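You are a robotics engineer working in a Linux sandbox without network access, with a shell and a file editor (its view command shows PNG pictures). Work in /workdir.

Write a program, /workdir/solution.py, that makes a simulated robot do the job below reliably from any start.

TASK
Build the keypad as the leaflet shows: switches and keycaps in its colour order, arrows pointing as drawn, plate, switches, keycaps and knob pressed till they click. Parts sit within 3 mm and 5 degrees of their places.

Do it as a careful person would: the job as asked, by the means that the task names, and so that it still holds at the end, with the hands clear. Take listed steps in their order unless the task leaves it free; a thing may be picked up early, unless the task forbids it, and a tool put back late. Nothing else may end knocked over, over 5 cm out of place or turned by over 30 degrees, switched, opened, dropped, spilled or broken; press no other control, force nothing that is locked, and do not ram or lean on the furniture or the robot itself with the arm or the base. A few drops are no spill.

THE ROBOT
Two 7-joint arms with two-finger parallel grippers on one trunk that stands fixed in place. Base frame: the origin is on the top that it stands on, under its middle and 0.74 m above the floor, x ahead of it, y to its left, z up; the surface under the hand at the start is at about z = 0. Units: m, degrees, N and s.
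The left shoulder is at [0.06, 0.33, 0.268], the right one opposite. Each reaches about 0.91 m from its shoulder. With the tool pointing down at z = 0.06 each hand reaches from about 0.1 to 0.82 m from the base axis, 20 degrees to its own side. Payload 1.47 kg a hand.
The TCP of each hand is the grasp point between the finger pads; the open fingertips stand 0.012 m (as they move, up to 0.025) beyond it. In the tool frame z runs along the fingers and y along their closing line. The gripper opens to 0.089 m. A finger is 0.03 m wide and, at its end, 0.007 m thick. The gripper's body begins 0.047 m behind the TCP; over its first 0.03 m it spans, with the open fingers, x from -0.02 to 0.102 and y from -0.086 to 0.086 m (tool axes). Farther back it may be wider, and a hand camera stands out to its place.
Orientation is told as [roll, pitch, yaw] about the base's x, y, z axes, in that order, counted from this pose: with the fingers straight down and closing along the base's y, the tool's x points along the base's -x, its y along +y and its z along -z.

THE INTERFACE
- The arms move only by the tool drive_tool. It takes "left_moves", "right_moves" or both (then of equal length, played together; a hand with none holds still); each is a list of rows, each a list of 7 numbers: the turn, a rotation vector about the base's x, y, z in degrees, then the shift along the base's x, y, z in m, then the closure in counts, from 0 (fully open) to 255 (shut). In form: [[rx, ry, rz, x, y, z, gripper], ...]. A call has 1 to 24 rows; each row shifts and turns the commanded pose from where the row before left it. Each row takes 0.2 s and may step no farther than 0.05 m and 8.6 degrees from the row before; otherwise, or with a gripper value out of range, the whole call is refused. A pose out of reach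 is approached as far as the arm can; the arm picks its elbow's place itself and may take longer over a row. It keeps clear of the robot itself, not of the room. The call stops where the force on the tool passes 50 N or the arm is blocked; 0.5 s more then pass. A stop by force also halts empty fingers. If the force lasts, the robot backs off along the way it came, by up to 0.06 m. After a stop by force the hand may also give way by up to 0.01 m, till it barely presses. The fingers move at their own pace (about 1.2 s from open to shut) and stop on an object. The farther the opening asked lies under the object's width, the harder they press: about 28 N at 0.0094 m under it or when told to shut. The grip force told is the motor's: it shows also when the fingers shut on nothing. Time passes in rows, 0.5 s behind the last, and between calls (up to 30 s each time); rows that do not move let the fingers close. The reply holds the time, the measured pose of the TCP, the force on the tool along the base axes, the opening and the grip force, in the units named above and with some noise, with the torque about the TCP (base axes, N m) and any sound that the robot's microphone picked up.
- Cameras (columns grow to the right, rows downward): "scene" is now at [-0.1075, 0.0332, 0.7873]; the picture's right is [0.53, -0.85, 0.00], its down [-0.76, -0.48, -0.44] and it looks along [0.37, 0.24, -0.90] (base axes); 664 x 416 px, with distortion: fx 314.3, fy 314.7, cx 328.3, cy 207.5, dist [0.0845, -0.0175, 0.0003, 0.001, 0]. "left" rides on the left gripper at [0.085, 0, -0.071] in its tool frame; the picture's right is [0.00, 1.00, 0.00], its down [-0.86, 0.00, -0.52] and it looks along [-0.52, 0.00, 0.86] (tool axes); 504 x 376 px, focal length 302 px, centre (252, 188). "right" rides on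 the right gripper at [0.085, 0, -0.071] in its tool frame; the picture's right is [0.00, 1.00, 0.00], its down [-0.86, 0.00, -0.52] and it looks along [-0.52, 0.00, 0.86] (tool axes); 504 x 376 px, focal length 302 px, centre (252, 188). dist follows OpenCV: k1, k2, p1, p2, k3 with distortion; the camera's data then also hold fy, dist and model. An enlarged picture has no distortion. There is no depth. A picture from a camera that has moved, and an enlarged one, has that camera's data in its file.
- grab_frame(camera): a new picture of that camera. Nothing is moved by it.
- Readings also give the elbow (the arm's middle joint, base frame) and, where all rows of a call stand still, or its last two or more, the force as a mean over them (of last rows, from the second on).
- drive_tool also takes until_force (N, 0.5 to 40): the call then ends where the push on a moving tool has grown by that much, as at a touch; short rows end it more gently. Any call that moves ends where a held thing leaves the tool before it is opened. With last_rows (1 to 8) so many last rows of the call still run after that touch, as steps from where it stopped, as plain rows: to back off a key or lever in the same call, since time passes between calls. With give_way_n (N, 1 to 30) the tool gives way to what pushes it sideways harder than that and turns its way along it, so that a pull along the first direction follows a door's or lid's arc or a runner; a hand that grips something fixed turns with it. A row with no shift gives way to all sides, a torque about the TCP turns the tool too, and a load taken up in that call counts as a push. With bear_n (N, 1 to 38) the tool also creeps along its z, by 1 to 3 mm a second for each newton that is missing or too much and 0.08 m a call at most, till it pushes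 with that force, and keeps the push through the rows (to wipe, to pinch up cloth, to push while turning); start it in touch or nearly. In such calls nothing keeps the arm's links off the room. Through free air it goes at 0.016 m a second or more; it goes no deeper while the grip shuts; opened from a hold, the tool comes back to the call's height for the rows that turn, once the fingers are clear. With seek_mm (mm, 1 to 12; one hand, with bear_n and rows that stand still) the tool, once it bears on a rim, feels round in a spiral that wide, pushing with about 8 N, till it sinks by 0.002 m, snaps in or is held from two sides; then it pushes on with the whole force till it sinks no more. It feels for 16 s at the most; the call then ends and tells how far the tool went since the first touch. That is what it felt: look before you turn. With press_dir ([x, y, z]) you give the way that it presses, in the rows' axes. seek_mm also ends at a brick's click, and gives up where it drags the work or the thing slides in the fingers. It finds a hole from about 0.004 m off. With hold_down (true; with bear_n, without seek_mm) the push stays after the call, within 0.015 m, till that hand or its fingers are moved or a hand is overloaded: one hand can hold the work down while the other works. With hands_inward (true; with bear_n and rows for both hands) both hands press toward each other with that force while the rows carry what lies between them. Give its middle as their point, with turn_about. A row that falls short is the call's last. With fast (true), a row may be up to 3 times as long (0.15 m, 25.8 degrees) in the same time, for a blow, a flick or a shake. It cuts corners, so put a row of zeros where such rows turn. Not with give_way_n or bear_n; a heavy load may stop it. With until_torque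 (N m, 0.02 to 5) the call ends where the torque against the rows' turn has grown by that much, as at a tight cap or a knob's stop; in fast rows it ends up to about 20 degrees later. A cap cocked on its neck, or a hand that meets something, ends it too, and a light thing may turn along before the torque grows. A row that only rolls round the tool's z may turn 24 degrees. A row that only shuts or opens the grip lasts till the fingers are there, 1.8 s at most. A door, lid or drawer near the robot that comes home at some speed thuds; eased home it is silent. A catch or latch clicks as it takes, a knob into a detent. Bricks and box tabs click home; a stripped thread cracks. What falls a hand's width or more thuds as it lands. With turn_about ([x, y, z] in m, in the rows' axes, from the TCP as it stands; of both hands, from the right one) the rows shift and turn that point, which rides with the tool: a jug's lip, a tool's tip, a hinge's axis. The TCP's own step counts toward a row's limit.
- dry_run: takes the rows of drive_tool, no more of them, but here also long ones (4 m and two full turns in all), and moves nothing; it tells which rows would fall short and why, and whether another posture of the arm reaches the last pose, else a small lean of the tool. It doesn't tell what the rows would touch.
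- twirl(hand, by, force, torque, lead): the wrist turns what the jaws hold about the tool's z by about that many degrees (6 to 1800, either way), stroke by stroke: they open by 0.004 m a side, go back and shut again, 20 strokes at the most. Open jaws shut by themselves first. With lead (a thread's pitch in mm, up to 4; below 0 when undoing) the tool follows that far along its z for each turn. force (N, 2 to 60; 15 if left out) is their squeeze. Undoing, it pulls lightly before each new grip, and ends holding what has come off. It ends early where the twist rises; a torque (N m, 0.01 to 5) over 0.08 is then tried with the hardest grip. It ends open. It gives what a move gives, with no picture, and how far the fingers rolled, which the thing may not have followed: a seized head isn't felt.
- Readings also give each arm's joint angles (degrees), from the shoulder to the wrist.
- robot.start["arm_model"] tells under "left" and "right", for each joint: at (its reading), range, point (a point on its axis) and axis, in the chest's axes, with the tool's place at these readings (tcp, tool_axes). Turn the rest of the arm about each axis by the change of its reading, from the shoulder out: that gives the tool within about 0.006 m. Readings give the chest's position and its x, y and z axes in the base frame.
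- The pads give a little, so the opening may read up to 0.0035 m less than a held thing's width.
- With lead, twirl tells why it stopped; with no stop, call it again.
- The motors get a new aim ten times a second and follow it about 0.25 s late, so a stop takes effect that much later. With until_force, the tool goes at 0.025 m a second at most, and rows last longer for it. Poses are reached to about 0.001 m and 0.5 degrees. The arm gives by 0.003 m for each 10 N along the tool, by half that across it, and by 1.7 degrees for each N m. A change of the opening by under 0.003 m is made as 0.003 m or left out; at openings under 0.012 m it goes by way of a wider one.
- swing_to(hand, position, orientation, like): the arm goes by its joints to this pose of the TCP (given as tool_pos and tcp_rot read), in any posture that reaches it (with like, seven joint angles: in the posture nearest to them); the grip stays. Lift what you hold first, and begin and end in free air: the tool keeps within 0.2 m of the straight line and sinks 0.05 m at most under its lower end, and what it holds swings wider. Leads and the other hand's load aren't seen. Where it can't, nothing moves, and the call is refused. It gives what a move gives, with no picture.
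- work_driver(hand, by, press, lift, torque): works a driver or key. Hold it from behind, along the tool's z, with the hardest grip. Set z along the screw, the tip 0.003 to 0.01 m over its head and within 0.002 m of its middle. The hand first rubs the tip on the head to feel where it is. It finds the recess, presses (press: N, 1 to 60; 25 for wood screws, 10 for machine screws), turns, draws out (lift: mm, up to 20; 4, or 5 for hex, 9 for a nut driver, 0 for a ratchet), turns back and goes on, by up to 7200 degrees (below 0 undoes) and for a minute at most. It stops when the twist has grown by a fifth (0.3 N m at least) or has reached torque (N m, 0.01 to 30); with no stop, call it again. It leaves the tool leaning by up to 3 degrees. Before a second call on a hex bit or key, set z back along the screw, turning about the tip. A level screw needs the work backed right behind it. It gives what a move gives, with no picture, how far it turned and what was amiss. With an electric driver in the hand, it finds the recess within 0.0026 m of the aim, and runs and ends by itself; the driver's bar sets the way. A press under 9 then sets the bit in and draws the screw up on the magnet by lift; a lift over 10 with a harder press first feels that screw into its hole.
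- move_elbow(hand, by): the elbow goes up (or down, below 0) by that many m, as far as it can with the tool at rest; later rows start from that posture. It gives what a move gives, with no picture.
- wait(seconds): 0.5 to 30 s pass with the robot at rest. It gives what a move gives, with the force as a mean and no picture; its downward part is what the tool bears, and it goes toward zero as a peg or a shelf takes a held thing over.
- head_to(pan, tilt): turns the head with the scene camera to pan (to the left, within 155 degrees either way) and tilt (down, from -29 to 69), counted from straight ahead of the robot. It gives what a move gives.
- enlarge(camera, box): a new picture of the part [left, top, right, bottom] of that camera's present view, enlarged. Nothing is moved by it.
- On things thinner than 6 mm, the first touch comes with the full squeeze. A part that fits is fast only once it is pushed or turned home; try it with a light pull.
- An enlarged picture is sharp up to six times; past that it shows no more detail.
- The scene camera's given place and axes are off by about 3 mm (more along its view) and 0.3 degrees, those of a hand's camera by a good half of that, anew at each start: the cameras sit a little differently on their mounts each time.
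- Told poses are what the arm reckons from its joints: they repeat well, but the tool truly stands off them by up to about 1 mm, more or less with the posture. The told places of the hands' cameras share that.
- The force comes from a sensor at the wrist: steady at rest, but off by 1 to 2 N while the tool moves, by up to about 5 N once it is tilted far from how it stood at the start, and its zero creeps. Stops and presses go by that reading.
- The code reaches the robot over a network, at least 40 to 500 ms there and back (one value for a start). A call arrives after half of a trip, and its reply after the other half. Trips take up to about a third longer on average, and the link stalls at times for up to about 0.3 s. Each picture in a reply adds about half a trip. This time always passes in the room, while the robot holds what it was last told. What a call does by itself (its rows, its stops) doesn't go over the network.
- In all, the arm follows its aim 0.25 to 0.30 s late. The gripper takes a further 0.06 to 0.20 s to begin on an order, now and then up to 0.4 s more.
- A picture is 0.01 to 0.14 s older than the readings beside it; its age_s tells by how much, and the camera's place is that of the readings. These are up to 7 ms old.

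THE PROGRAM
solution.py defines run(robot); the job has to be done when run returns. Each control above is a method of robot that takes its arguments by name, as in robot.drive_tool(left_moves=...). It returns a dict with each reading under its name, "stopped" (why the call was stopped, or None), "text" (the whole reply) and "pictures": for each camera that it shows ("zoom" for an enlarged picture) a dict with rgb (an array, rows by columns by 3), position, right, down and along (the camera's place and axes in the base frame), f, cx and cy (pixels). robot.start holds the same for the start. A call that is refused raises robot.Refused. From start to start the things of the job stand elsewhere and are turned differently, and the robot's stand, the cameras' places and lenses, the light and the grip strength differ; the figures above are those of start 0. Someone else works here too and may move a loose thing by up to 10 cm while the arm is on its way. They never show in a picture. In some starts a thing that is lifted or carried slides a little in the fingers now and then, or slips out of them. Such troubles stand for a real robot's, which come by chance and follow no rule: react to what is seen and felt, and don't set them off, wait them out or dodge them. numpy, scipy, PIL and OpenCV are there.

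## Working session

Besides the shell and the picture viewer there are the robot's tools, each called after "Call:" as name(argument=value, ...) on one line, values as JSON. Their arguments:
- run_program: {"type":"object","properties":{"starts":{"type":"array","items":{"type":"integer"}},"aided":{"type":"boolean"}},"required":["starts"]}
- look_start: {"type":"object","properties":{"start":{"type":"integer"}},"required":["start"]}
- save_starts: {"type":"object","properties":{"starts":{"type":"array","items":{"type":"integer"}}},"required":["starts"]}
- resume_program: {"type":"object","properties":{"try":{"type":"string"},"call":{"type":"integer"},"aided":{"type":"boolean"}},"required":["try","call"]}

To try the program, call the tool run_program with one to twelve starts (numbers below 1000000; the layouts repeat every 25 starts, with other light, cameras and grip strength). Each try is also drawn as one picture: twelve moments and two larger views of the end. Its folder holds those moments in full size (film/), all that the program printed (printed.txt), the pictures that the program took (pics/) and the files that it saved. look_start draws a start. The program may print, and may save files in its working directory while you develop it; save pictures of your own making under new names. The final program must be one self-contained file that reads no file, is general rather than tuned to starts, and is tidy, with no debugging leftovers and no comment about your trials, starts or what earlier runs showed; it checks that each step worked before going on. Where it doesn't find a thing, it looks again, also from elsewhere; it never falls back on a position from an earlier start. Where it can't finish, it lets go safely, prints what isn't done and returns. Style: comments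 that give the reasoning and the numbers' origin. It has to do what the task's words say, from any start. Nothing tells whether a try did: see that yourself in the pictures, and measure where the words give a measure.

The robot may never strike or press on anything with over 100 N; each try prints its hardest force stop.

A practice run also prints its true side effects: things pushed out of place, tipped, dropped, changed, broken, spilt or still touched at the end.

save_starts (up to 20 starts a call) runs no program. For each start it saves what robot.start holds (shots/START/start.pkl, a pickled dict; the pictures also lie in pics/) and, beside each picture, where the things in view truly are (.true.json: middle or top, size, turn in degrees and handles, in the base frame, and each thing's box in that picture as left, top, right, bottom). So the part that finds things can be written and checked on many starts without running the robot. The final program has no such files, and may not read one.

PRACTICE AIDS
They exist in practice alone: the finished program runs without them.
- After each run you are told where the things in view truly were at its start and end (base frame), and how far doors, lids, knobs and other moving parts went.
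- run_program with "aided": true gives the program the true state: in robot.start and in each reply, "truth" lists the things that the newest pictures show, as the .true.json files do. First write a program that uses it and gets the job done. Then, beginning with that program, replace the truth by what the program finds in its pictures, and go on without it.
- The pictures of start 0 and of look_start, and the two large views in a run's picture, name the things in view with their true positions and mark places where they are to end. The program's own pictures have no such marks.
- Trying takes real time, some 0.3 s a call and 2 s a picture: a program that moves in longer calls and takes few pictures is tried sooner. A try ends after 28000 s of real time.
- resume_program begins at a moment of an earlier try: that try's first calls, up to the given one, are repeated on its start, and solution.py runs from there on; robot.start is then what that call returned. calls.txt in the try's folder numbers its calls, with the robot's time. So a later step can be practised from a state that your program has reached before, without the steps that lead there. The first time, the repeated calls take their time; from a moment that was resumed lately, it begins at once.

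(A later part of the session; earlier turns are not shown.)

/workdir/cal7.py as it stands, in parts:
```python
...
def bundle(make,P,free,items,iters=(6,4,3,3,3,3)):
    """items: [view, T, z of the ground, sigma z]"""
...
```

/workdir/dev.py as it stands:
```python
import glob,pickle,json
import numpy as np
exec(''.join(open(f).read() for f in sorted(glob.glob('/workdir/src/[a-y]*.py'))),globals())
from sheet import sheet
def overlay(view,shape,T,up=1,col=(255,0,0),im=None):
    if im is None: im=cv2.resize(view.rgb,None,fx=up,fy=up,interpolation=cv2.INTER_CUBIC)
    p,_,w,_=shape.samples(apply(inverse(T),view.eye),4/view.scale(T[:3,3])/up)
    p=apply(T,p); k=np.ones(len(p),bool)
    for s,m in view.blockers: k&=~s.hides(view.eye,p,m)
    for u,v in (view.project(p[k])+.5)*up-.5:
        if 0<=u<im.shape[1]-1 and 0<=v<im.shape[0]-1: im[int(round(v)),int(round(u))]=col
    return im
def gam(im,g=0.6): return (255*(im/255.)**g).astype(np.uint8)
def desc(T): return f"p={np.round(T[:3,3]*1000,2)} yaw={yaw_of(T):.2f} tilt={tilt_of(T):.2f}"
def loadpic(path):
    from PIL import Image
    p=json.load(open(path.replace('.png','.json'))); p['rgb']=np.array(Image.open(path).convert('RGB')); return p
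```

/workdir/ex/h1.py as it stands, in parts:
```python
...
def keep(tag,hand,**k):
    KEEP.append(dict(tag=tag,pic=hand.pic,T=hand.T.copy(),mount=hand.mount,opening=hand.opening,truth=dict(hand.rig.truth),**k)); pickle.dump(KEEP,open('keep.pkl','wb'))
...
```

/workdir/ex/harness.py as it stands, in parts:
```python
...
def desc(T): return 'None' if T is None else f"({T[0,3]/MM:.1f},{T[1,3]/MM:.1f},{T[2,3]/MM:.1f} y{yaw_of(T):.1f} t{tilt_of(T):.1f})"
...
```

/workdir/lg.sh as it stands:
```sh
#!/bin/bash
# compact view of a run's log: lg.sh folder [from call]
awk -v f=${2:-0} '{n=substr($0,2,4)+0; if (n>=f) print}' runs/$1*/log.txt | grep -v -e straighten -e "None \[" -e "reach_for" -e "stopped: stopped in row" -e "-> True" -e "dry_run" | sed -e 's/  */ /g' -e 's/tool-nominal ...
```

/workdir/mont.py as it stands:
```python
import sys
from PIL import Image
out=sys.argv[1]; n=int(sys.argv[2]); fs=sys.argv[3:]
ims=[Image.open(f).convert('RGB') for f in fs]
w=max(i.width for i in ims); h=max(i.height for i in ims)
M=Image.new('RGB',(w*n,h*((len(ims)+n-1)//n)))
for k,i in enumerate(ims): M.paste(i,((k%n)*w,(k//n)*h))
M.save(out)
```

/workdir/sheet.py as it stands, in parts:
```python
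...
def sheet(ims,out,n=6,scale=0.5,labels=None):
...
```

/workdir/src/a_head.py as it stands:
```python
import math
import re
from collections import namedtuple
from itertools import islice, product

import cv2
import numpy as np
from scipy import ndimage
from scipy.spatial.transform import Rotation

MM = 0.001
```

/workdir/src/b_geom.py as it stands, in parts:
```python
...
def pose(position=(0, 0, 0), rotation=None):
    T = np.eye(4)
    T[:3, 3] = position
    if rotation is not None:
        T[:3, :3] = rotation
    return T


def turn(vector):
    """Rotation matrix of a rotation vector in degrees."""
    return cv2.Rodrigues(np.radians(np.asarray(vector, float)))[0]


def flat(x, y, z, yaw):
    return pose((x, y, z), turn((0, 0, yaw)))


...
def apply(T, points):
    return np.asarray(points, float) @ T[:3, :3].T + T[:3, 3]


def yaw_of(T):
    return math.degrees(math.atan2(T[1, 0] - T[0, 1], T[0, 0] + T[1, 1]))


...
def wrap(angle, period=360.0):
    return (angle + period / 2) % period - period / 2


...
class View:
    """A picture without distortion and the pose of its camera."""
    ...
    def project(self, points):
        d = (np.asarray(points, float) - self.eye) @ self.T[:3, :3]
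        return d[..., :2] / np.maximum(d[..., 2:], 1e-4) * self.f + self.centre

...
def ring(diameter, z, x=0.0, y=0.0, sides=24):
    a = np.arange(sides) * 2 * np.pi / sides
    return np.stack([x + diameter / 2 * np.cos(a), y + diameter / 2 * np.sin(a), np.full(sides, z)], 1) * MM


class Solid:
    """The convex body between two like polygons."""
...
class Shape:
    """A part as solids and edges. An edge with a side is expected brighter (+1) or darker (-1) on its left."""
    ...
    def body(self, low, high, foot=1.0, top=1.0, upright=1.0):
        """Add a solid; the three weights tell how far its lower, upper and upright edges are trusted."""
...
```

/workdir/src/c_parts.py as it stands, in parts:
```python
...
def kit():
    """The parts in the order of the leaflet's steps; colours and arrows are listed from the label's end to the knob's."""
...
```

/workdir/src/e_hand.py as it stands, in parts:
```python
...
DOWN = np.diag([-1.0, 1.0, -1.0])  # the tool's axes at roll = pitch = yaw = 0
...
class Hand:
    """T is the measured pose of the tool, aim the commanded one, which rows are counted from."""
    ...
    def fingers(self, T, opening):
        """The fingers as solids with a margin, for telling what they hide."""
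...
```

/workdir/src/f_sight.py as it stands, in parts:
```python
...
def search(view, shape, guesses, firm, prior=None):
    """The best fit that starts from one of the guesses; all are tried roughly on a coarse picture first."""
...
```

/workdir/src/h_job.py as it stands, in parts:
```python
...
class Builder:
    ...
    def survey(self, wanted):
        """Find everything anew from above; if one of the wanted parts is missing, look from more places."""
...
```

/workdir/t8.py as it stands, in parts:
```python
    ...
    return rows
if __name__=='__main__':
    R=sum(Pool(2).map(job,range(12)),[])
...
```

```bash
cd /workdir && ./lg.sh 026 205
```

```text
[ 205 309] see yellow switch (188.0,427.6,3.7 y-4.1 t28.7) q=0.94 OK (188.0,427.6,3.7 y-4.1 t28.7)
[ 209 312] see yellow switch (188.0,427.9,3.6 y-3.9 t29.4) q=0.93 OK (188.0,427.9,3.6 y-3.9 t29.4)
[ 211 314] -> [2] 
[ 214 323] put_aside
[ 215 323] in hand yellow switch q=0.85 deg [ 0.5 -4. 0.4] mm [-1.74 -0.17 -0.81] op=15.5
[ 223 343] attempt yellow switch
[ 225 346] upright_elbow
[ 226 348] take yellow switch [4]
[ 230 352] see yellow switch (300.1,257.3,0.4 y26.2 t0.5) q=0.91 OK (300.0,257.5,0.0 y26.2 t0.0)
[ 232 354] -> [2] 
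[ 235 362] insert
[ 238 366] see case (359.5,180.2,-0.3 y-159.6 t0.1) q=0.90 OK (359.7,180.3,0.0 y-159.6 t0.0)
[ 239 368] part in seat frame (-0.7,0.5,11.5 y-0.4 t0.2) [0. 0.1 0.4]
[ 240 368] in hand yellow switch q=0.89 deg [-2. -0.5 -1. ] mm [-0.48 0.37 -0.72] op=14.5
[ 240 368] keypad moved [-0.03 0.02] 0.06
[ 242 372] part in seat frame (-0.2,0.0,1.6 y0.1 t0.2) [-0.1 0.3 1.2]
[ 243 374] press yellow switch
[ 252 387] HEARD snap [-4.3, 2.0, 16.9]
[ 253 388] is_seated yellow switch
[ 256 390] see case (359.8,180.4,-0.1 y-159.6 t0.1) q=0.91 OK (359.8,180.4,0.0 y-159.6 t0.0)
[ 257 390] seated (-0.1,-0.0,0.3 y-0.0 t0.2) q=0.94
[ 257 390] attempt green keycap
[ 257 390] take green keycap [6]
[ 264 398] see green keycap (122.2,255.7,-0.3 y-96.0 t0.2) q=0.81 OK (122.5,255.5,0.0 y-96.0 t0.0)
[ 277 406] see green keycap (121.8,255.8,-0.2 y-96.1 t0.2) q=0.78 OK (121.9,255.5,0.0 y-96.1 t0.0)
[ 281 409] see green keycap (121.6,255.9,0.0 y-96.0 t0.3) q=0.83 OK (121.7,255.9,0.0 y-96.0 t0.0)
[ 285 413] see green keycap (121.9,255.7,-0.3 y-96.1 t0.2) q=0.78 OK (122.0,255.3,0.0 y-96.1 t0.0)
[ 289 416] see green keycap (121.8,255.8,-0.1 y-96.1 t0.3) q=0.83 OK (121.8,255.7,0.0 y-96.1 t0.0)
[ 289 416] SETBACK the green keycap doesn't keep still
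[ 290 418] attempt green keycap
[ 290 418] take green keycap [6]
[ 294 421] see green keycap (121.7,255.9,-0.0 y-96.0 t0.3) q=0.83 OK (121.8,255.8,0.0 y-96.0 t0.0)
[ 296 423] -> [2] 
[ 299 431] SETBACK the fingers missed the green keycap
[ 300 432] drive_tool left hand out of reach, approached as fa row 1 (row 1: the arm would meet the robot's body; short by 0.014 m and 0.0 degrees)
[ 300 432] attempt green keycap
[ 300 432] take green keycap [6]
[ 304 435] see green keycap (121.7,256.0,-0.2 y-96.0 t0.3) q=0.83 OK (121.7,255.7,0.0 y-96.0 t0.0)
[ 306 437] -> [2] 
[ 309 446] put_aside
[ 310 446] in hand green keycap q=0.77 deg [ 0.5 -0.1 -0.3] mm [ 1.55 -0.08 0.35] op=17.5
[ 316 456] attempt green keycap
[ 318 458] upright_elbow
[ 319 460] take green keycap [6]
[ 323 464] see green keycap (227.8,141.1,-0.1 y-95.7 t0.3) q=0.82 OK (227.8,141.0,0.0 y-95.7 t0.0)
[ 325 466] -> [2] 
[ 328 473] insert
[ 331 476] see case (359.1,180.9,-0.0 y-159.6 t0.1) q=0.87 OK (359.1,180.9,0.0 y-159.6 t0.0)
[ 332 478] part in seat frame (0.6,0.5,11.0 y0.0 t0.1) [0.4 0.7 0.3]
[ 333 478] in hand green keycap q=0.80 deg [0.6 0.2 0.3] mm [-0.16 -0.12 -0.26] op=18.2
[ 333 478] keypad moved [0.42 0.07] 0.04
[ 335 482] part in seat frame (-0.3,0.1,1.6 y-0.1 t0.1) [0.2 0.7 0.7]
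[ 336 483] press green keycap
[ 348 502] HEARD snap [-5.2, 3.2, 23.3]
[ 349 503] is_seated green keycap
[ 352 506] see case (359.1,181.2,-0.1 y-159.6 t0.2) q=0.87 OK (359.0,181.2,0.0 y-159.6 t0.0)
[ 353 506] seated (0.2,0.1,0.4 y-0.1 t0.3) q=0.81
[ 353 506] attempt orange keycap
[ 353 506] take orange keycap [6]
[ 357 511] see orange keycap (410.0,303.6,4.9 y18.9 t22.8) q=0.76 OK (410.0,303.6,4.9 y18.9 t22.8)
[ 359 513] -> [2] 
[ 362 520] insert
[ 365 523] see case (359.2,181.2,-0.0 y-159.6 t0.1) q=0.90 OK (359.1,181.1,0.0 y-159.6 t0.0)
[ 366 525] part in seat frame (-0.1,-0.2,10.5 y-0.2 t0.2) [0.3 0.6 0.1]
[ 367 525] in hand orange keycap q=0.73 deg [ 1.2 -0.8 0.4] mm [-0.62 -0.57 -0.69] op=17.2
[ 367 525] keypad moved [0.18 0.36] 0.1
[ 369 529] part in seat frame (0.4,0.1,2.3 y0.1 t0.5) [0.4 0.4 1.3]
[ 370 530] part in seat frame (-0.0,0.4,7.4 y0.1 t0.3) [0.8 0.5 0.3]
[ 371 530] in hand orange keycap q=0.79 deg [ 1.1 -1. 0.5] mm [ 0.02 -0.32 0.13] op=17.2
[ 371 530] keypad moved [-0.07 -0.14] -0.2
[ 373 534] part in seat frame (-0.2,0.4,1.6 y0.2 t0.3) [0.6 0.6 0.9]
[ 374 536] press orange keycap
[ 386 554] HEARD snap [-4.0, 1.6, 23.0]
[ 387 555] is_seated orange keycap
[ 390 558] see case (359.1,181.2,-0.2 y-159.6 t0.1) q=0.90 OK (359.1,181.1,0.0 y-159.6 t0.0)
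[ 391 558] seated (0.3,0.1,0.4 y0.2 t0.2) q=0.82
[ 391 558] attempt purple keycap
[ 391 558] take purple keycap [6]
[ 395 566] see purple keycap (200.9,240.2,-0.4 y-95.6 t0.2) q=0.93 OK (201.2,240.2,0.0 y-95.6 t0.0)
[ 397 568] -> [2] 
[ 400 576] put_aside
[ 401 576] in hand purple keycap q=0.89 deg [-0. 0.3 1.3] mm [0.09 0.9 0.23] op=17.5
[ 407 585] attempt purple keycap
[ 407 585] take purple keycap [6]
[ 411 590] see purple keycap (290.4,230.0,-0.1 y-96.9 t0.2) q=0.92 OK (290.4,229.9,0.0 y-96.9 t0.0)
[ 413 592] -> [2] 
[ 416 600] insert
[ 419 603] see case (359.4,180.8,-0.1 y-159.7 t0.1) q=0.85 OK (359.4,180.8,0.0 y-159.7 t0.0)
[ 420 605] part in seat frame (-0.6,0.1,10.7 y0.3 t0.2) [0.7 0.2 0.5]
[ 421 605] in hand purple keycap q=0.89 deg [0.5 0.2 0. ] mm [ 0.35 -0.12 -0.64] op=18.2
[ 421 605] keypad moved [0.2 0.15] 0.02
[ 423 609] part in seat frame (0.1,0.3,1.8 y0.1 t0.2) [0.5 0.3 1. ]
[ 424 611] press purple keycap
[ 435 627] HEARD snap [-4.8, 2.3, 21.8]
[ 436 628] is_seated purple keycap
[ 439 631] see case (359.3,180.9,0.0 y-159.6 t0.1) q=0.84 OK (359.3,180.9,0.0 y-159.6 t0.0)
[ 440 631] seated (0.3,0.1,0.6 y0.1 t0.3) q=0.85
[ 440 631] attempt teal keycap
[ 440 631] take teal keycap [6]
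[ 444 637] see teal keycap (403.7,374.7,6.0 y-106.0 t0.3) q=0.92 OK (403.7,374.7,6.0 y-106.0 t0.0)
[ 446 639] -> [2] 
[ 449 646] insert
[ 452 649] see case (359.5,180.9,-0.5 y-159.6 t0.1) q=0.90 OK (359.2,180.8,0.0 y-159.6 t0.0)
[ 453 651] part in seat frame (-0.2,0.2,11.4 y0.1 t0.1) [ 0.3 -0.2 0.3]
[ 454 651] in hand teal keycap q=0.89 deg [-0.4 0.3 0.4] mm [ 0.51 0.25 -0.63] op=18.2
[ 454 651] keypad moved [-0.09 0.19] -0.09
[ 456 655] part in seat frame (0.3,-0.2,1.5 y-0.0 t0.4) [0.4 0.4 0.4]
[ 457 656] press teal keycap
[ 466 670] HEARD snap [-3.8, 2.0, 15.9]
[ 467 672] is_seated teal keycap
[ 470 674] see case (359.6,181.1,-0.2 y-159.6 t0.2) q=0.88 OK (359.5,181.1,0.0 y-159.6 t0.0)
[ 471 674] seated (0.4,0.1,0.4 y0.2 t0.3) q=0.90
[ 471 674] attempt knob
[ 471 674] take knob [8]
[ 475 680] see knob (171.9,60.2,-0.7 y-0.7 t1.2) q=0.71 OK (171.5,60.1,0.0 y-0.7 t0.0)
[ 477 682] -> [2] 
[ 480 690] insert
[ 483 693] see case (359.5,180.5,-0.1 y-159.7 t0.1) q=0.89 OK (359.5,180.5,0.0 y-159.7 t0.0)
[ 484 695] part in seat frame (0.2,-0.1,15.7 y-0.2 t0.1) [0.3 0. 0.4]
[ 485 695] in hand knob q=0.74 deg [ 0.1 0.4 -0.8] mm [ 0.59 0.07 -0.11] op=20.1
[ 485 695] keypad moved [ 0.11 -0.06] -0.03
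[ 487 699] part in seat frame (0.4,1.1,7.6 y-0.1 t0.2) [0.3 0. 0.9]
[ 488 700] part in seat frame (-0.7,0.5,13.4 y-0.1 t0.2) [ 0.3 -0.1 0.3]
[ 489 700] in hand knob q=0.71 deg [-0.2 0.4 -0.8] mm [ 0.5 0.12 -0.21] op=20.1
[ 489 700] keypad moved [0.01 0.34] -0.06
[ 491 704] part in seat frame (-0.1,-0.3,7.5 y-0.0 t0.0) [0.5 0. 0.5]
[ 492 705] part in seat frame (-0.3,-0.2,13.2 y-0.0 t0.1) [ 0.4 -0.1 0.3]
[ 493 705] in hand knob q=0.72 deg [-0.3 0.4 -0.8] mm [ 0.48 0.16 -0.21] op=20.1
[ 493 705] keypad moved [ 0.17 -0.07] -0.01
[ 495 709] part in seat frame (0.6,-0.1,7.4 y-0.0 t0.1) [ 0.7 -0.2 0.3]
[ 496 710] part in seat frame (0.5,-0.2,13.1 y-0.0 t0.2) [ 0.5 -0.2 0.2]
[ 497 710] in hand knob q=0.73 deg [-0. 0.2 0.3] mm [ 0.53 0.11 -0.14] op=20.1
[ 497 710] keypad moved [-0.12 -0.15] 0.02
[ 499 716] part in seat frame (-0.7,0.1,0.5 y0.1 t0.3) [0.4 0. 1.9]
[ 500 718] press knob
[ 512 736] HEARD snap [-3.8, 2.2, 24.6]
[ 513 737] is_seated knob
[ 516 740] see case (359.7,180.6,-0.1 y-159.6 t0.2) q=0.86 OK (359.6,180.5,0.0 y-159.6 t0.0)
[ 517 740] seated (0.7,-0.4,-0.2 y-1.0 t0.9) q=0.71
[ 518 744] END real 670 pics 95
```

```bash
cd /workdir && cat sheet.py; cat > kv.py <<'E'
"""kv.py run out tag [names...] : contact sheet of kept views with overlays"""
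from dev import *
import sys
PARTS={p.name:p for p in kit()}
def mkview(d):
    v=View(d,d['T']); v.blockers=[(Solid(l,h),m) for l,h,m in d['blockers']]; return v
def load(run):
    return pickle.load(open(glob.glob(f'runs/{run}*/keep.pkl')[0],'rb'))
if __name__=='__main__':
    K=load(sys.argv[1]); tag=sys.argv[2]; sel=sys.argv[3:]
    ims=[]
    for k in K:
        if (tag=='all' or k['tag']==tag) and (not sel or any(s in k['name'] or s==str(k['n']) for s in sel)):
            v=mkview(k['view']); im=gam(overlay(v,PARTS[k['name']].shape,k['T']),0.8)
            im=cv2.resize(im,(420,313),interpolation=cv2.INTER_AREA)
            cv2.putText(im,f"{k['n']} {k['name']} {k['q']:.2f}",(3,14),0,0.5,(255,255,0),1); ims.append(im)
    ims=ims[:12]
    while len(ims)%3: ims.append(ims[0]*0)
    cv2.imwrite('v.png',np.vstack([np.hstack(ims[i:i+3]) for i in range(0,len(ims),3)])[...,::-1])
E
python3 kv.py 026 seated
```

```text
import numpy as np, cv2
def sheet(ims,out,n=6,scale=0.5,labels=None):
    ims=[cv2.resize(np.ascontiguousarray(i),None,fx=scale,fy=scale,interpolation=cv2.INTER_AREA if scale<1 else cv2.INTER_CUBIC) for i in ims]
    h=max(i.shape[0] for i in ims); w=max(i.shape[1] for i in ims)
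    M=np.zeros((h*((len(ims)+n-1)//n),w*n,3),np.uint8)
    for k,i in enumerate(ims):
        y,x=k//n*h,k%n*w; M[y:y+i.shape[0],x:x+i.shape[1]]=i
        cv2.putText(M,str(k if labels is None else labels[k]),(x+3,y+14),0,0.45,(255,0,255),1)
    cv2.imwrite(out,M[...,::-1])
```

View /workdir/v.png

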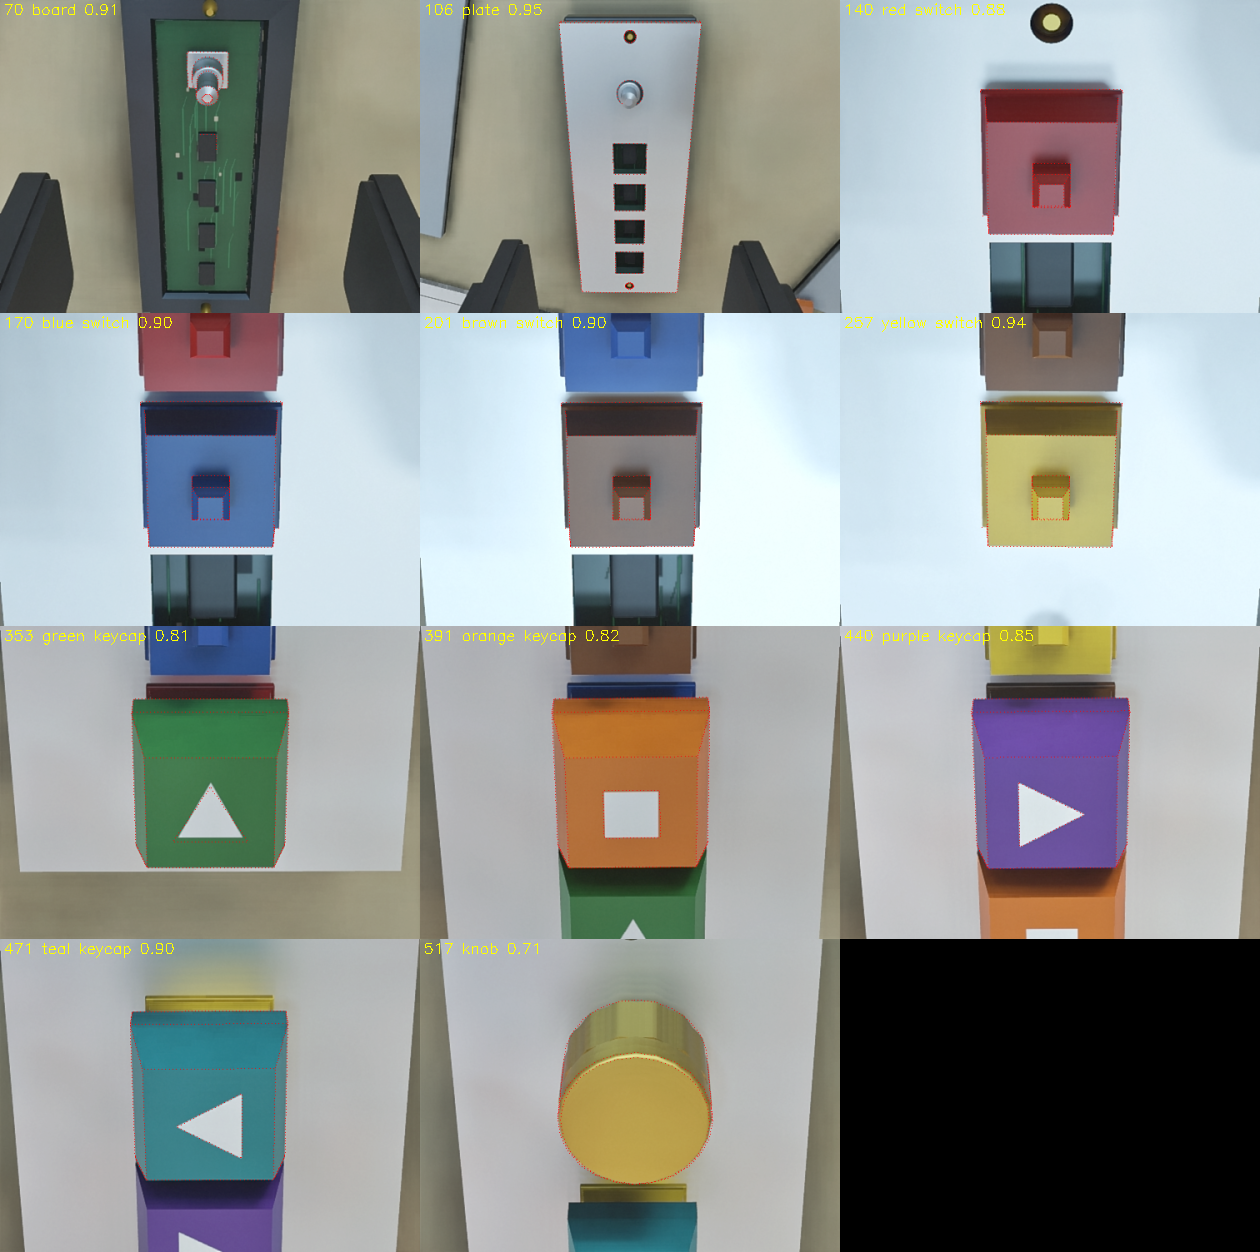

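```bash
cd /workdir && cp solution.py good_026_dev.py && sed -n '/^\[ 257/,/^\[ 310/p' runs/026_start8/log.txt | grep -v "see green" | cut -c1-190 | sed 's/  */ /g' | head -40; grep -n -E "^ ?(29[5-9])" runs/026_start8/calls.txt | cut -c1-420
```

```text
[ 257 390] -> True 
[ 257 390] seated (-0.1,-0.0,0.3 y-0.0 t0.2) q=0.94
[ 257 390] -> True 
[ 257 390] attempt green keycap
[ 257 390] straighten_arm
[ 257 390] -> None [-9.8, -20.0, 40.6, 155.9, 19.7, 41.4, 34.8]
[ 257 390] take green keycap [6]
[ 257 390] reach_for green keycap [6]
[ 258 390] dry_run left hand would fall short row 9 (row 9: the arm would meet the robot's body; short by 0.035 m and 0.0 degrees; no clear posture reaches 
[ 259 390] dry_run left hand would fall short row 15 (row 15: the arm would meet the robot's body; short by 0.034 m and 0.0 degrees; no clear posture reache
[ 260 390] dry_run left hand would fall short row 15 (row 15: the arm would meet the robot's body; short by 0.035 m and 0.0 degrees; no clear posture reache
[ 265 398] dry_run left hand would fall short row 5 (row 5: the arm would meet the robot's body; short by 0.035 m and 0.0 degrees; no clear posture reaches 
[ 266 398] dry_run left hand would fall short row 18 (row 18: the arm would meet the robot's body; short by 0.034 m and 0.0 degrees; no clear posture reache
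[ 267 398] dry_run left hand would fall short row 13 (row 13: the arm would meet the robot's body; short by 0.035 m and 0.0 degrees; no clear posture reache
[ 268 398] dry_run left hand would fall short row 3 (row 3: the arm would meet the robot's body; short by 0.023 m and 0.0 degrees; no clear posture reaches 
[ 269 398] dry_run left hand would fall short row 15 (row 15: the arm would meet the robot's body; short by 0.024 m and 0.0 degrees; no clear posture reache
[ 270 398] dry_run left hand would fall short row 11 (row 11: the arm would meet the robot's body; short by 0.024 m and 0.0 degrees; no clear posture reache
[ 271 398] dry_run left hand would fall short row 10 (row 10: the arm would meet the robot's body; short by 0.023 m and 0.0 degrees; no clear posture reache
[ 272 398] dry_run left hand would fall short row 23 (row 23: the arm would meet the robot's body; short by 0.023 m and 0.0 degrees; no clear posture reache
[ 273 398] dry_run left hand would fall short row 18 (row 18: the arm would meet the robot's body; short by 0.022 m and 0.0 degrees; no clear posture reache
[ 289 416] SETBACK the green keycap doesn't keep still
[ 290 418] attempt green keycap
[ 290 418] straighten_arm
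[ 290 418] -> None [48.6, -49.5, 34.1, 173.6, 12.7, 75.8, -35.4]
[ 290 418] take green keycap [6]
[ 290 418] reach_for green keycap [6]
[ 296 423] -> [2] 
[ 299 431] SETBACK the fingers missed the green keycap
[ 300 432] drive_tool left hand out of reach, approached as fa row 1 (row 1: the arm would meet the robot's body; short by 0.014 m and 0.0 degrees)
[ 300 432] attempt green keycap
[ 300 432] straighten_arm
[ 300 432] -> None [54.6, -37.0, 28.2, 179.5, 7.8, 60.1, -27.3]
[ 300 432] take green keycap [6]
[ 300 432] reach_for green keycap [6]
[ 306 437] -> [2] 
[ 309 446] -> True 
[ 309 446] put_aside
[ 310 446] in hand green keycap q=0.77 tool-nominal deg [ 0.5 -0.1 -0.3] mm [ 1.55 -0.08 0.35] op=17.5
295:295 422.1 s dry_run
296:296 423.2 s drive_tool
297:297 427.9 s drive_tool
298:298 429.6 s drive_tool
299:299 431.2 s drive_tool
```

```bash
cd /workdir && cat > t10.py <<'E'
from kv import *
K=load('026'); ims=[]
for k in K:
    if k['name']=='knob' and k['n'] in (475,485,517):
        v=mkview(k['view']); ims.append(gam(v.rgb,0.9)); ims.append(gam(overlay(v,PARTS['knob'].shape,k['T']),0.9))
sheet(ims[::2]+ims[1::2],'v.png',3,0.62)
print(ims[0].shape)
E
python3 t10.py
```

```text
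(376, 504, 3)
```

View /workdir/v.png

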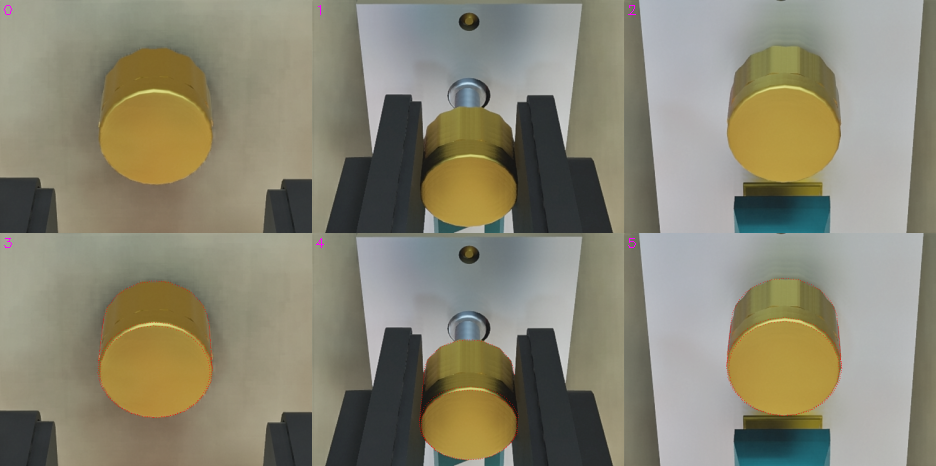

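```bash
cd /workdir && cat > solution.py <<'E'
def run(robot):
    r=robot.start
    print(r['left_tool_pos'],r['left_tcp_rot'],r['left_opening'])
    robot.enlarge(camera='left',box=[150,130,350,280])
    r=robot.drive_tool(left_moves=[[0,0,0,0,0,0,255]])
    print(r['left_opening'],r['left_gripper_force'])
    robot.enlarge(camera='left',box=[150,130,350,280])
    r=robot.wait(seconds=3); print(r['left_opening'],r['left_gripper_force'])
E
```

```text
(no output)
```

Call:
resume_program(try="026_start8", call=297)

```text
start 8: the program ran to its end; ended at 435 s after 4 calls; force stops 0; side effects: none; picture: runs/027_start8/film.png
truly, at the start (base frame, m): keypad case middle [0.359, 0.181, 0.01], turned -159.0 degrees; keypad board middle [0.238, 0.153, 0.01], turned -67.0 degrees; switch plate middle [0.328, 0.018, 0.017], turned -87.0 degrees; red key switch middle [0.185, -0.02, 0.008], turned 98.0 degrees; green keycap middle [0.122, 0.256, 0.006], turned -96.0 degrees; orange keycap middle [0.412, 0.304, 0.01], turned 21.0 degrees; purple keycap middle [0.2, 0.241, 0.006], turned -95.0 degrees; teal keycap middle [0.404, 0.375, 0.012], turned -106.0 degrees; volume knob middle [0.172, 0.06, 0.008], turned -92.0 degrees; leaflet middle [0.567, 0.134, 0.133], turned -90.0 degrees; plate holder middle [0.328, 0.018, 0.007], turned -87.0 degrees; switch holder middle [0.301, 0.375, 0.003], turned -93.0 degrees; phone case pack middle [0.798, -0.034, 0.248], turned -90.0 degrees; scrap tray middle [0.36, -0.19, 0.013], turned -90.0 degrees; earphone pack middle [0.787, -0.187, 0.248], turned -90.0 degrees; holder pack middle [0.8, -0.034, 0.488], turned -90.0 degrees
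truly, at the end (base frame, m): keypad case middle [0.359, 0.181, 0.01], turned -159.0 degrees; switch plate middle [0.359, 0.181, 0.019], turned -159.0 degrees; blue key switch middle [0.384, 0.19, 0.024], turned 111.0 degrees; yellow key switch middle [0.348, 0.177, 0.024], turned 21.0 degrees; green keycap middle [0.122, 0.256, 0.006], turned -96.0 degrees; orange keycap middle [0.412, 0.304, 0.01], turned 21.0 degrees; teal keycap middle [0.404, 0.375, 0.012], turned -106.0 degrees; volume knob middle [0.172, 0.06, 0.008], turned -92.0 degrees; switch holder middle [0.301, 0.375, 0.003], turned -93.0 degrees; plate holder middle [0.328, 0.018, 0.007], turned -87.0 degrees; clear dome middle [0.395, -0.503, 0.026], turned -90.0 degrees; camera parts holder middle [0.33, -0.545, 0.003], turned -90.0 degrees; leaflet middle [0.599, -0.4, 0.133], turned -90.0 degrees; new lens middle [0.25, -0.23, 0.012], turned -90.0 degrees
[0.1204, 0.2414, 0.0481] [-0.1, -27.0, 84.1] 0.0264
0.0 22.6
0.0 22.8
```

```bash
cd /workdir && ls runs/027_start8/pics; python3 mont.py v.png 2 runs/027_start8/pics/*zoom*.png
```

```text
338_zoom.json
338_zoom.png
340_zoom.json
340_zoom.png
```

View /workdir/v.png

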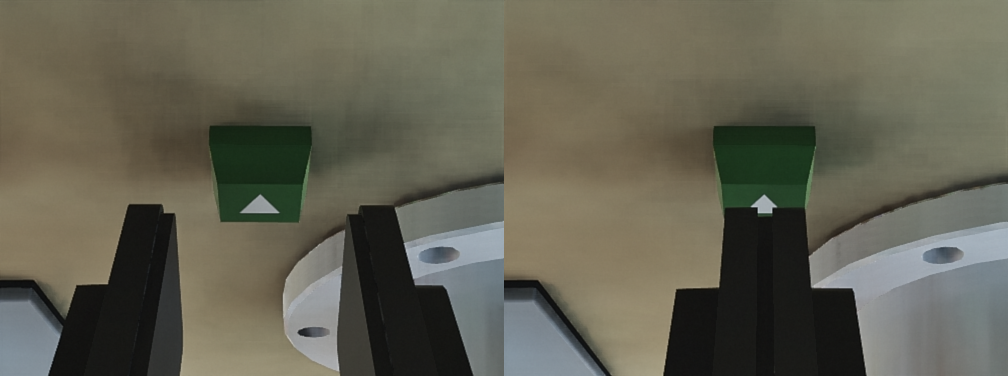

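```bash
cd /workdir && cat > solution.py <<'E'
def run(robot):
    print({k:v for k,v in robot.start.items() if k not in ('pictures','text') and 'right' not in k})
    print(robot.start['text'][:400])
E
```

```text
(no output)
```

Call:
resume_program(try="026_start8", call=297)

```text
start 8: the program ran to its end; ended at 428 s after 0 calls; force stops 0; side effects: none; picture: runs/028_start8/film.png
truly, at the start (base frame, m): keypad case middle [0.359, 0.181, 0.01], turned -159.0 degrees; keypad board middle [0.238, 0.153, 0.01], turned -67.0 degrees; switch plate middle [0.328, 0.018, 0.017], turned -87.0 degrees; red key switch middle [0.185, -0.02, 0.008], turned 98.0 degrees; green keycap middle [0.122, 0.256, 0.006], turned -96.0 degrees; orange keycap middle [0.412, 0.304, 0.01], turned 21.0 degrees; purple keycap middle [0.2, 0.241, 0.006], turned -95.0 degrees; teal keycap middle [0.404, 0.375, 0.012], turned -106.0 degrees; volume knob middle [0.172, 0.06, 0.008], turned -92.0 degrees; leaflet middle [0.567, 0.134, 0.133], turned -90.0 degrees; plate holder middle [0.328, 0.018, 0.007], turned -87.0 degrees; switch holder middle [0.301, 0.375, 0.003], turned -93.0 degrees; phone case pack middle [0.798, -0.034, 0.248], turned -90.0 degrees; scrap tray middle [0.36, -0.19, 0.013], turned -90.0 degrees; earphone pack middle [0.787, -0.187, 0.248], turned -90.0 degrees; holder pack middle [0.8, -0.034, 0.488], turned -90.0 degrees
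truly, at the end (base frame, m): keypad case middle [0.359, 0.181, 0.01], turned -159.0 degrees; switch plate middle [0.359, 0.181, 0.019], turned -159.0 degrees; blue key switch middle [0.384, 0.19, 0.024], turned 111.0 degrees; yellow key switch middle [0.348, 0.177, 0.024], turned 21.0 degrees; green keycap middle [0.122, 0.256, 0.006], turned -96.0 degrees; orange keycap middle [0.412, 0.304, 0.01], turned 21.0 degrees; purple keycap middle [0.2, 0.241, 0.006], turned -95.0 degrees; teal keycap middle [0.404, 0.375, 0.012], turned -106.0 degrees; volume knob middle [0.172, 0.06, 0.008], turned -92.0 degrees; switch holder middle [0.301, 0.375, 0.003], turned -93.0 degrees; plate holder middle [0.328, 0.018, 0.007], turned -87.0 degrees; clear dome middle [0.395, -0.503, 0.026], turned -90.0 degrees; camera parts holder middle [0.33, -0.545, 0.003], turned -90.0 degrees; leaflet middle [0.599, -0.4, 0.133], turned -90.0 degrees; new lens middle [0.25, -0.23, 0.012], turned -90.0 degrees
{'stopped': None, 't': 427.9, 'left_tool_pos': [0.1204, 0.2414, 0.0481], 'left_tcp_rot': [-0.1, -27.0, 84.1], 'left_wrist_force': [1.0, 0.0, 0.7], 'left_moment': [-0.05, 0.14, 0.08], 'left_opening': 0.0264, 'left_gripper_force': 0.1, 'left_joint angles': [54.5, -36.7, 28.3, 179.5, 7.8, 59.7, -27.2], 'left_elbow': [-0.0399, 0.4279, 0.531], "left joints allow a turn about the tool's z of": [0.0, 0.0], 'chest position': [0.0001, 0.0001, 0.2679], 'chest axes': [[1.0, 0.0, 0.0], [0.0, 1.0, 0.0], [0.0, 0.0, 1.0]], 'head pan, tilt': [19.9, 62.4], 'arm_model': {'left': {'at': [-58.66, -16.7, 35.19, 128.38, 10.47, 65.78, 150.95], 'range': [[-175.0, 175.0], [-116.0, 118.0], [-175.0, 175.0], [-3.0, 181.0], [-175.0, 175.0], [-95.0, 178.0], [-175.0, 175.0]], 'point': [[0.06, 0.33, 0.0], [0.06, 0.33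, 0.0], [0.0162, 0.2581, 0.2807], [0.0634, 0.2775, 0.293], [0.3709, 0.4315, 0.2219], [0.3709, 0.4315, 0.2219], [0.4373, 0.4683, 0.1248]], 'axis': [[0.0, 0.0, -1.0], [-0.8541, 0.5201, 0.0], [0.1495, 0.2454, -0.9578], [-0.4109, 0.8965, 0.1656], [-0.7978, -0.4415, 0.4106], [-0.4842, 0.875, 0.0], [0.0004, 0.0002, 1.0]], 'slides': [False, False, False, False, False, False, False], 'tcp': [0.4373, 0.4682, -0.025], 'tool_axes': [[-1.0, 0.0016, 0.0004], [0.0016, 1.0, -0.0003], [-0.0004, -0.0002, -1.0]]}, 'right': {'at': [32.31, 11.36, 9.72, 97.78, -2.02, 71.07, -137.5], 'range': [[-175.0, 175.0], [-116.0, 118.0], [-175.0, 175.0], [-3.0, 181.0], [-175.0, 175.0], [-95.0, 178.0], [-175.0, 175.0]], 'point': [[0.06, -0.33, 0.0], [0.06, -0.33, 0.0], [0.1088, -0.2992, 0.2873], [0.1469, -0.2646, 0.2771], [0.4062, -0.0308, 0.239], [0.4062, -0.0308, 0.239], [0.4622, 0.0205, 0.142]], 'axis': [[0.0, 0.0, 1.0], [-0.5345, 0.8452, 0.0], [0.1665, 0.1053, 0.9804], [-0.6666, 0.7446, 0.0332], [0.6973, 0.6388, -0.3251], [-0.6755, 0.7373, -0.0001], [-0.0004, -0.0005, -1.0]], 'slides': [False, False, False, False, False, False, False], 'tcp': [0.4621, 0.0205, -0.0078], 'tool_axes': [[-1.0, 0.0001, 0.0004], [0.0001, 1.0, -0.0005], [-0.0004, -0.0005, -1.0]]}}}
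t: 427.9
left_tool_pos: [0.1204, 0.2414, 0.0481]
left_tcp_rot: [-0.1, -27.0, 84.1]
left_wrist_force: [1.0, 0.0, 0.7]
left_moment: [-0.05, 0.14, 0.08]
left_opening: 0.0264
left_gripper_force: 0.1
left_joint angles: [54.5, -36.7, 28.3, 179.5, 7.8, 59.7, -27.2]
left_elbow: [-0.0399, 0.4279, 0.531]
right_tool_pos: [0.3006, -0.4997, 0.3388]
right_tcp_rot: [0.0, 0.0, -76.1]
right_wrist_force: [0.1, 0.2,
```

```bash
cd /workdir && cat src/a_head.py src/b_geom.py src/d_fit.py src/e_hand.py > solution.py && cat >> solution.py <<'E'
def run(robot):
    def show(r): print(r['left_tool_pos'],r['left_tcp_rot'],r['left_joint angles'],[ (k,str(v)[:150]) for k,v in r.items() if 'short' in k or 'reach' in k or 'allow' in k], r['stopped'])
    r=robot.start; show(r)
    T=pose(r['left_tool_pos'],Rotation.from_euler("xyz", r['left_tcp_rot'], True).as_matrix() @ DOWN)
    d=T[:3,2]*0.0025
    rows=[[0,0,0,*map(float,d),180]]*6
    print(robot.dry_run(left_moves=rows*3)['text'][:300])
    for i in range(3):
        show(robot.drive_tool(left_moves=rows,until_force=4))
E
```

```text
(no output)
```

Call:
resume_program(try="026_start8", call=296)

```text
start 8: the program ran to its end; ended at 430 s after 4 calls; force stops 0; side effects: none; picture: runs/029_start8/film.png
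truly, at the start (base frame, m): keypad case middle [0.359, 0.181, 0.01], turned -159.0 degrees; keypad board middle [0.238, 0.153, 0.01], turned -67.0 degrees; switch plate middle [0.328, 0.018, 0.017], turned -87.0 degrees; red key switch middle [0.185, -0.02, 0.008], turned 98.0 degrees; green keycap middle [0.122, 0.256, 0.006], turned -96.0 degrees; orange keycap middle [0.412, 0.304, 0.01], turned 21.0 degrees; purple keycap middle [0.2, 0.241, 0.006], turned -95.0 degrees; teal keycap middle [0.404, 0.375, 0.012], turned -106.0 degrees; volume knob middle [0.172, 0.06, 0.008], turned -92.0 degrees; leaflet middle [0.567, 0.134, 0.133], turned -90.0 degrees; plate holder middle [0.328, 0.018, 0.007], turned -87.0 degrees; switch holder middle [0.301, 0.375, 0.003], turned -93.0 degrees; phone case pack middle [0.798, -0.034, 0.248], turned -90.0 degrees; scrap tray middle [0.36, -0.19, 0.013], turned -90.0 degrees; earphone pack middle [0.787, -0.187, 0.248], turned -90.0 degrees; holder pack middle [0.8, -0.034, 0.488], turned -90.0 degrees
truly, at the end (base frame, m): keypad case middle [0.359, 0.181, 0.01], turned -159.0 degrees; switch plate middle [0.359, 0.181, 0.019], turned -159.0 degrees; blue key switch middle [0.384, 0.19, 0.024], turned 111.0 degrees; yellow key switch middle [0.348, 0.177, 0.024], turned 21.0 degrees; orange keycap middle [0.412, 0.304, 0.01], turned 21.0 degrees; teal keycap middle [0.404, 0.375, 0.012], turned -106.0 degrees; volume knob middle [0.172, 0.06, 0.008], turned -92.0 degrees; switch holder middle [0.301, 0.375, 0.003], turned -93.0 degrees; plate holder middle [0.328, 0.018, 0.007], turned -87.0 degrees; clear dome middle [0.395, -0.503, 0.026], turned -90.0 degrees; camera parts holder middle [0.33, -0.545, 0.003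], turned -90.0 degrees; leaflet middle [0.599, -0.4, 0.133], turned -90.0 degrees; new lens middle [0.25, -0.23, 0.012], turned -90.0 degrees
[0.1191, 0.2293, 0.0706] [-0.1, -27.0, 84.1] [47.6, -42.5, 37.3, 175.9, 14.4, 67.1, -33.3] [("left joints allow a turn about the tool's z of", '[120.0, 0.0]')] None
every row is in reach
[0.1198, 0.236, 0.057] [0.0, -27.0, 84.1] [52.1, -38.7, 31.6, 178.1, 10.3, 62.5, -29.3] [("left joints allow a turn about the tool's z of", '[110.0, 0.0]')] None
[0.1204, 0.2431, 0.0444] [0.0, -27.0, 84.1] [55.7, -35.4, 26.4, 180.0, 6.3, 58.4, -26.0] [("left joints allow a turn about the tool's z of", '[0.0, 0.0]')] None
[0.1212, 0.2494, 0.0308] [0.0, -27.1, 84.1] [81.8, -30.3, -12.9, 181.1, -20.8, 55.9, -8.0] [("left joints allow a turn about the tool's z of", '[0.0, -60.0]')] None
```

```bash
cd /workdir && cat cal7.py | head -50; cat > t10.py <<'E'
from kv import *
K=load('026'); ims=[]
for k in K:
    if k['name']=='knob' and k['n'] in (475,517):
        v=mkview(k['view']); c=v.project(apply(k['T'],[0,0,.0075])).astype(int)
        im=v.rgb[max(0,c[1]-135):c[1]+135,c[0]-110:c[0]+110].astype(float); lo,hi=np.percentile(im,[2,99]); ims.append(np.clip((im-lo)/(hi-lo)*255,0,255).astype(np.uint8))
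sheet(ims,'v.png',2,2)
E
python3 t10.py
```

```text
from dev import *
np.set_printoptions(suppress=True)
def alledges(s):
    e=list(s.edges)
    for so,_ in s.rounds: e+=[np.r_[a,b,1,0] for a,b in zip(so.low,so.high)]
    return np.array(e)
def bundle(make,P,free,items,iters=(6,4,3,3,3,3)):
    """items: [view, T, z of the ground, sigma z]"""
    P=dict(P)
    for reach in iters:
        sh=make(P); H=np.eye(len(free))*2.; g=np.zeros(len(free)); qs=[]
        E=alledges(sh); E2=[alledges(make({**P,f:P[f]+.01})) for f in free]
        for it in items:
            v,T,z0,sz=it; prior=flat(*T[:2,3],z0,yaw_of(T)); firm=np.array((1,1,sz,.2,.2,90))
            T,q=fit(v,sh,T,firm,(reach,reach),prior); it[1]=T; qs.append(q)
            pts,pix,n,off,w,tr=find_edges(v,sh,T,reach,7); loc=apply(inverse(T),pts)
            a=E[:,:3]; d=E[:,3:6]-a
            t=np.clip(np.einsum('ijk,jk->ij',loc[:,None]-a,d)/np.sum(d*d,1),0,1)
            k=np.linalg.norm(a+t[...,None]*d-loc[:,None],axis=2).argmin(1); t=t[np.arange(len(k)),k][:,None]
            Jp=np.array([np.sum((v.project(apply(T,e[k,:3]*(1-t)+e[k,3:6]*t))-pix)*n,1)/.01 for e in E2]).T
            dd=(pts-v.eye)@v.T[:3,:3]; gr=np.c_[n,-np.sum(n*dd[:,:2],1)/dd[:,2]]*(v.f/dd[:,2:])@v.T[:3,:3].T
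            J=np.c_[gr,np.cross(pts-T[:3,3],gr)]; ww=w*tr/(1+(off/(.4*reach))**2)**2/1.5**2
            firm[3:]=np.radians(firm[3:]); drift=np.r_[prior[:3,3]-T[:3,3],np.radians(rotation_between(T,prior))]
            Hxx=J.T@(J*ww[:,None])+np.diag(firm**-2.); Hxp=J.T@(Jp*ww[:,None]); gx=J.T@(ww*off)+drift/firm**2
            K=np.linalg.solve(Hxx,Hxp); H+=Jp.T@(Jp*ww[:,None])-Hxp.T@K; g+=Jp.T@(ww*off)-K.T@gx
        for f,d in zip(free,np.linalg.solve(H,g)): P[f]+=d
    print({k:round(float(v),2) for k,v in P.items()}); print('sd',np.round(np.sqrt(np.diag(np.linalg.inv(H))),2))
    print('q',np.round(qs,2)); print('dz',np.round([(it[1][2,3]-it[2])/MM for it in items],2))
    return P
if __name__=='__main__':
    def case(P):
        s=Shape(); s.body(rect(P['l0'],P['w0'],P['z0']),rect(P['l0'],P['w0'],P['z1']),foot=.5,top=.3,upright=.3)
        s.body(rect(P['l1'],P['w1'],P['z1']),rect(P['l1'],P['w1'],P['z2']),foot=0,upright=.3)
        s.loop(rect(P['rl'],P['rw'],P['z2']),1,-1)
        for x in(-1,1):
            s.body(ring(P['pd'],P['z2'],x*P['px']),ring(P['pd'],P['z3'],x*P['px']),top=0)
            s.body(ring(P['pd'],P['z3'],x*P['px']),ring(P['pd2'],P['z4'],x*P['px']),foot=0)
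        return s
    P=dict(l0=131.7,w0=50,z0=.7,z1=10.2,l1=129.2,w1=50,z2=14.7,rl=113,rw=33.4,pd=4,px=60.4,z3=19.2,pd2=2,z4=21)
    items=[]
    def add(v,t,sz):
        T=flat(*t['centre'][:2],0,t['yaw']); G=[pose((i*MM,j*MM,0))@T for i in(-2,0,2) for j in (-2,0,2)]
        T,q=search(v,case(P),G,(.01,.01,.001,.2,.2,5),T); items.append([v,T,0,sz])
    for s in range(12):
        d=pickle.load(open(f'runs/021_start{s}/survey.pkl','rb'))
        for v in d['views']:
            for t,p,T in v['zooms']:
                if 'case' in t['name']:
                    z=View(p,T); z.blockers=Hand.fingers(None,v['T'],.0888); add(z,t,.0007)
    D=pickle.load(open('runs/008_start0/geo.pkl','rb'))
```

View /workdir/v.png

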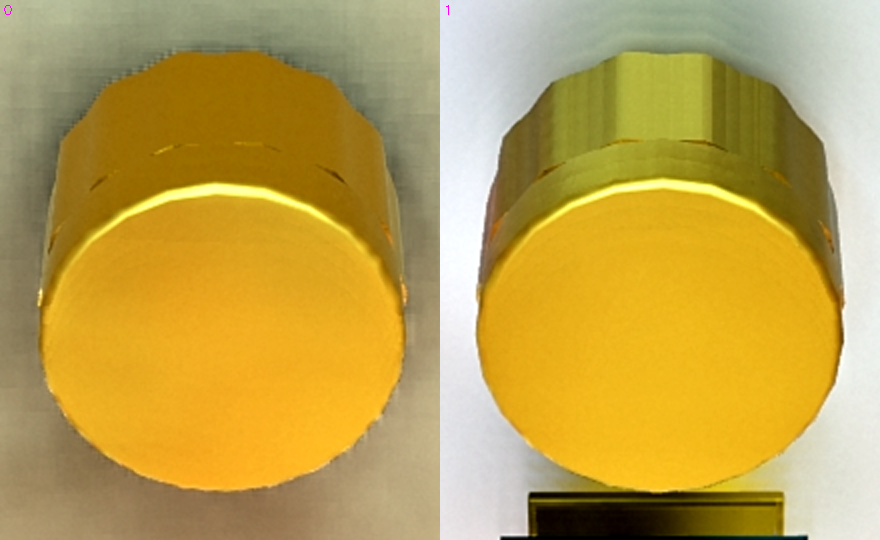

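```bash
cd /workdir && sed -i 's/firm=np.array((1,1,sz,.2,.2,90))/firm=np.array((1000,1000,sz,.2,.2,90.))/; s/firm\[3:\]=np.radians(firm\[3:\]);/firm[3:]=np.radians(firm[3:]); firm[:3]*=MM;/' cal7.py && cat > cal8.py <<'E'
from cal7 import *
from kv import mkview,load
def knob(P):
    s=Shape().body(ring(P['d0'],P['z0'],sides=12)@turn((0,0,15)).T,ring(P['d0'],P['z1'],sides=12)@turn((0,0,15)).T,top=0)
    s.body(ring(P['d1'],P['z1']),ring(P['d1'],P['z2']),foot=0,top=0)
    return s.body(ring(P['d1'],P['z2']),ring(P['d2'],P['z3']),foot=0.3,upright=0)
P=dict(d0=20.4,z0=0,z1=10,d1=19.7,z2=14.5,d2=18.9,z3=15)
items=[];tr=[]
def add(v,T,z,sz,t=None):
    G=[pose((i*MM,j*MM,0))@T@flat(0,0,0,y) for i in(-2,0,2) for j in (-2,0,2) for y in (0,10,20)]
    T,q=search(v,knob(P),G,(10,10,.5,.2,.2,50),T); items.append([v,T,z,sz]); tr.append(t)
for s in range(12):
    d=pickle.load(open(f'runs/021_start{s}/survey.pkl','rb'))
    for v in d['views']:
        for t,p,T in v['zooms']:
            if 'knob' in t['name'] and abs(t['centre'][2]-.0075)<.001:
                z=View(p,T); z.blockers=Hand.fingers(None,v['T'],.0888); add(z,flat(*t['centre'][:2],0,t['yaw']),0,.7,t['yaw'])
for k in load('026'):
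    if k['name']=='knob' and k['n'] in (475,517):
        z=0 if k['n']==475 else .023
        for _ in range(3): add(mkview(k['view']),flat(*k['T'][:2,3],z,0),z,.3,-92 if not z else -71)
P=bundle(knob,P,['d0','z1','d1','z2','d2','z3'],items)
print(np.round([wrap(yaw_of(it[1])-t,30) for it,t in zip(items,tr)]))
print([desc(i[1]) for i in items[-4:-2]])
sheet([overlay(i[0],knob(P),i[1]) for i in items[-4:-2]+items[:2]],'v.png',2,1)
E
python3 cal8.py
```

```text
{'d0': 19.98, 'z0': 0.0, 'z1': 10.0, 'd1': 19.28, 'z2': 14.7, 'd2': 18.82, 'z3': 15.13}
sd [0.04 0.71 0.03 0.07 0.02 0.06]
q [0.74 0.88 0.86 0.89 0.85 0.83 0.86 0.88 0.84 0.87 0.84 0.72 0.76 0.76
 0.76 0.76 0.71 0.71 0.71]
dz [ 0.02 -0.05 -0.09 -0.06 -0.18  0.15 -0.05 -0.06 -0.01 -0.04  0.19 -0.1
 -0.12 -0.   -0.   -0.    0.04  0.04  0.04]
[  5. -14.  12.  -1.  -4.   3.   4.  13.   4. -14.   5.   0.   1.  -4.
  -4.  -4.  -1.  -1.  -1.]
['p=[171.51  60.14  -0.  ] yaw=23.93 tilt=0.07', 'p=[321.34 166.68  23.04] yaw=17.93 tilt=0.05']
```

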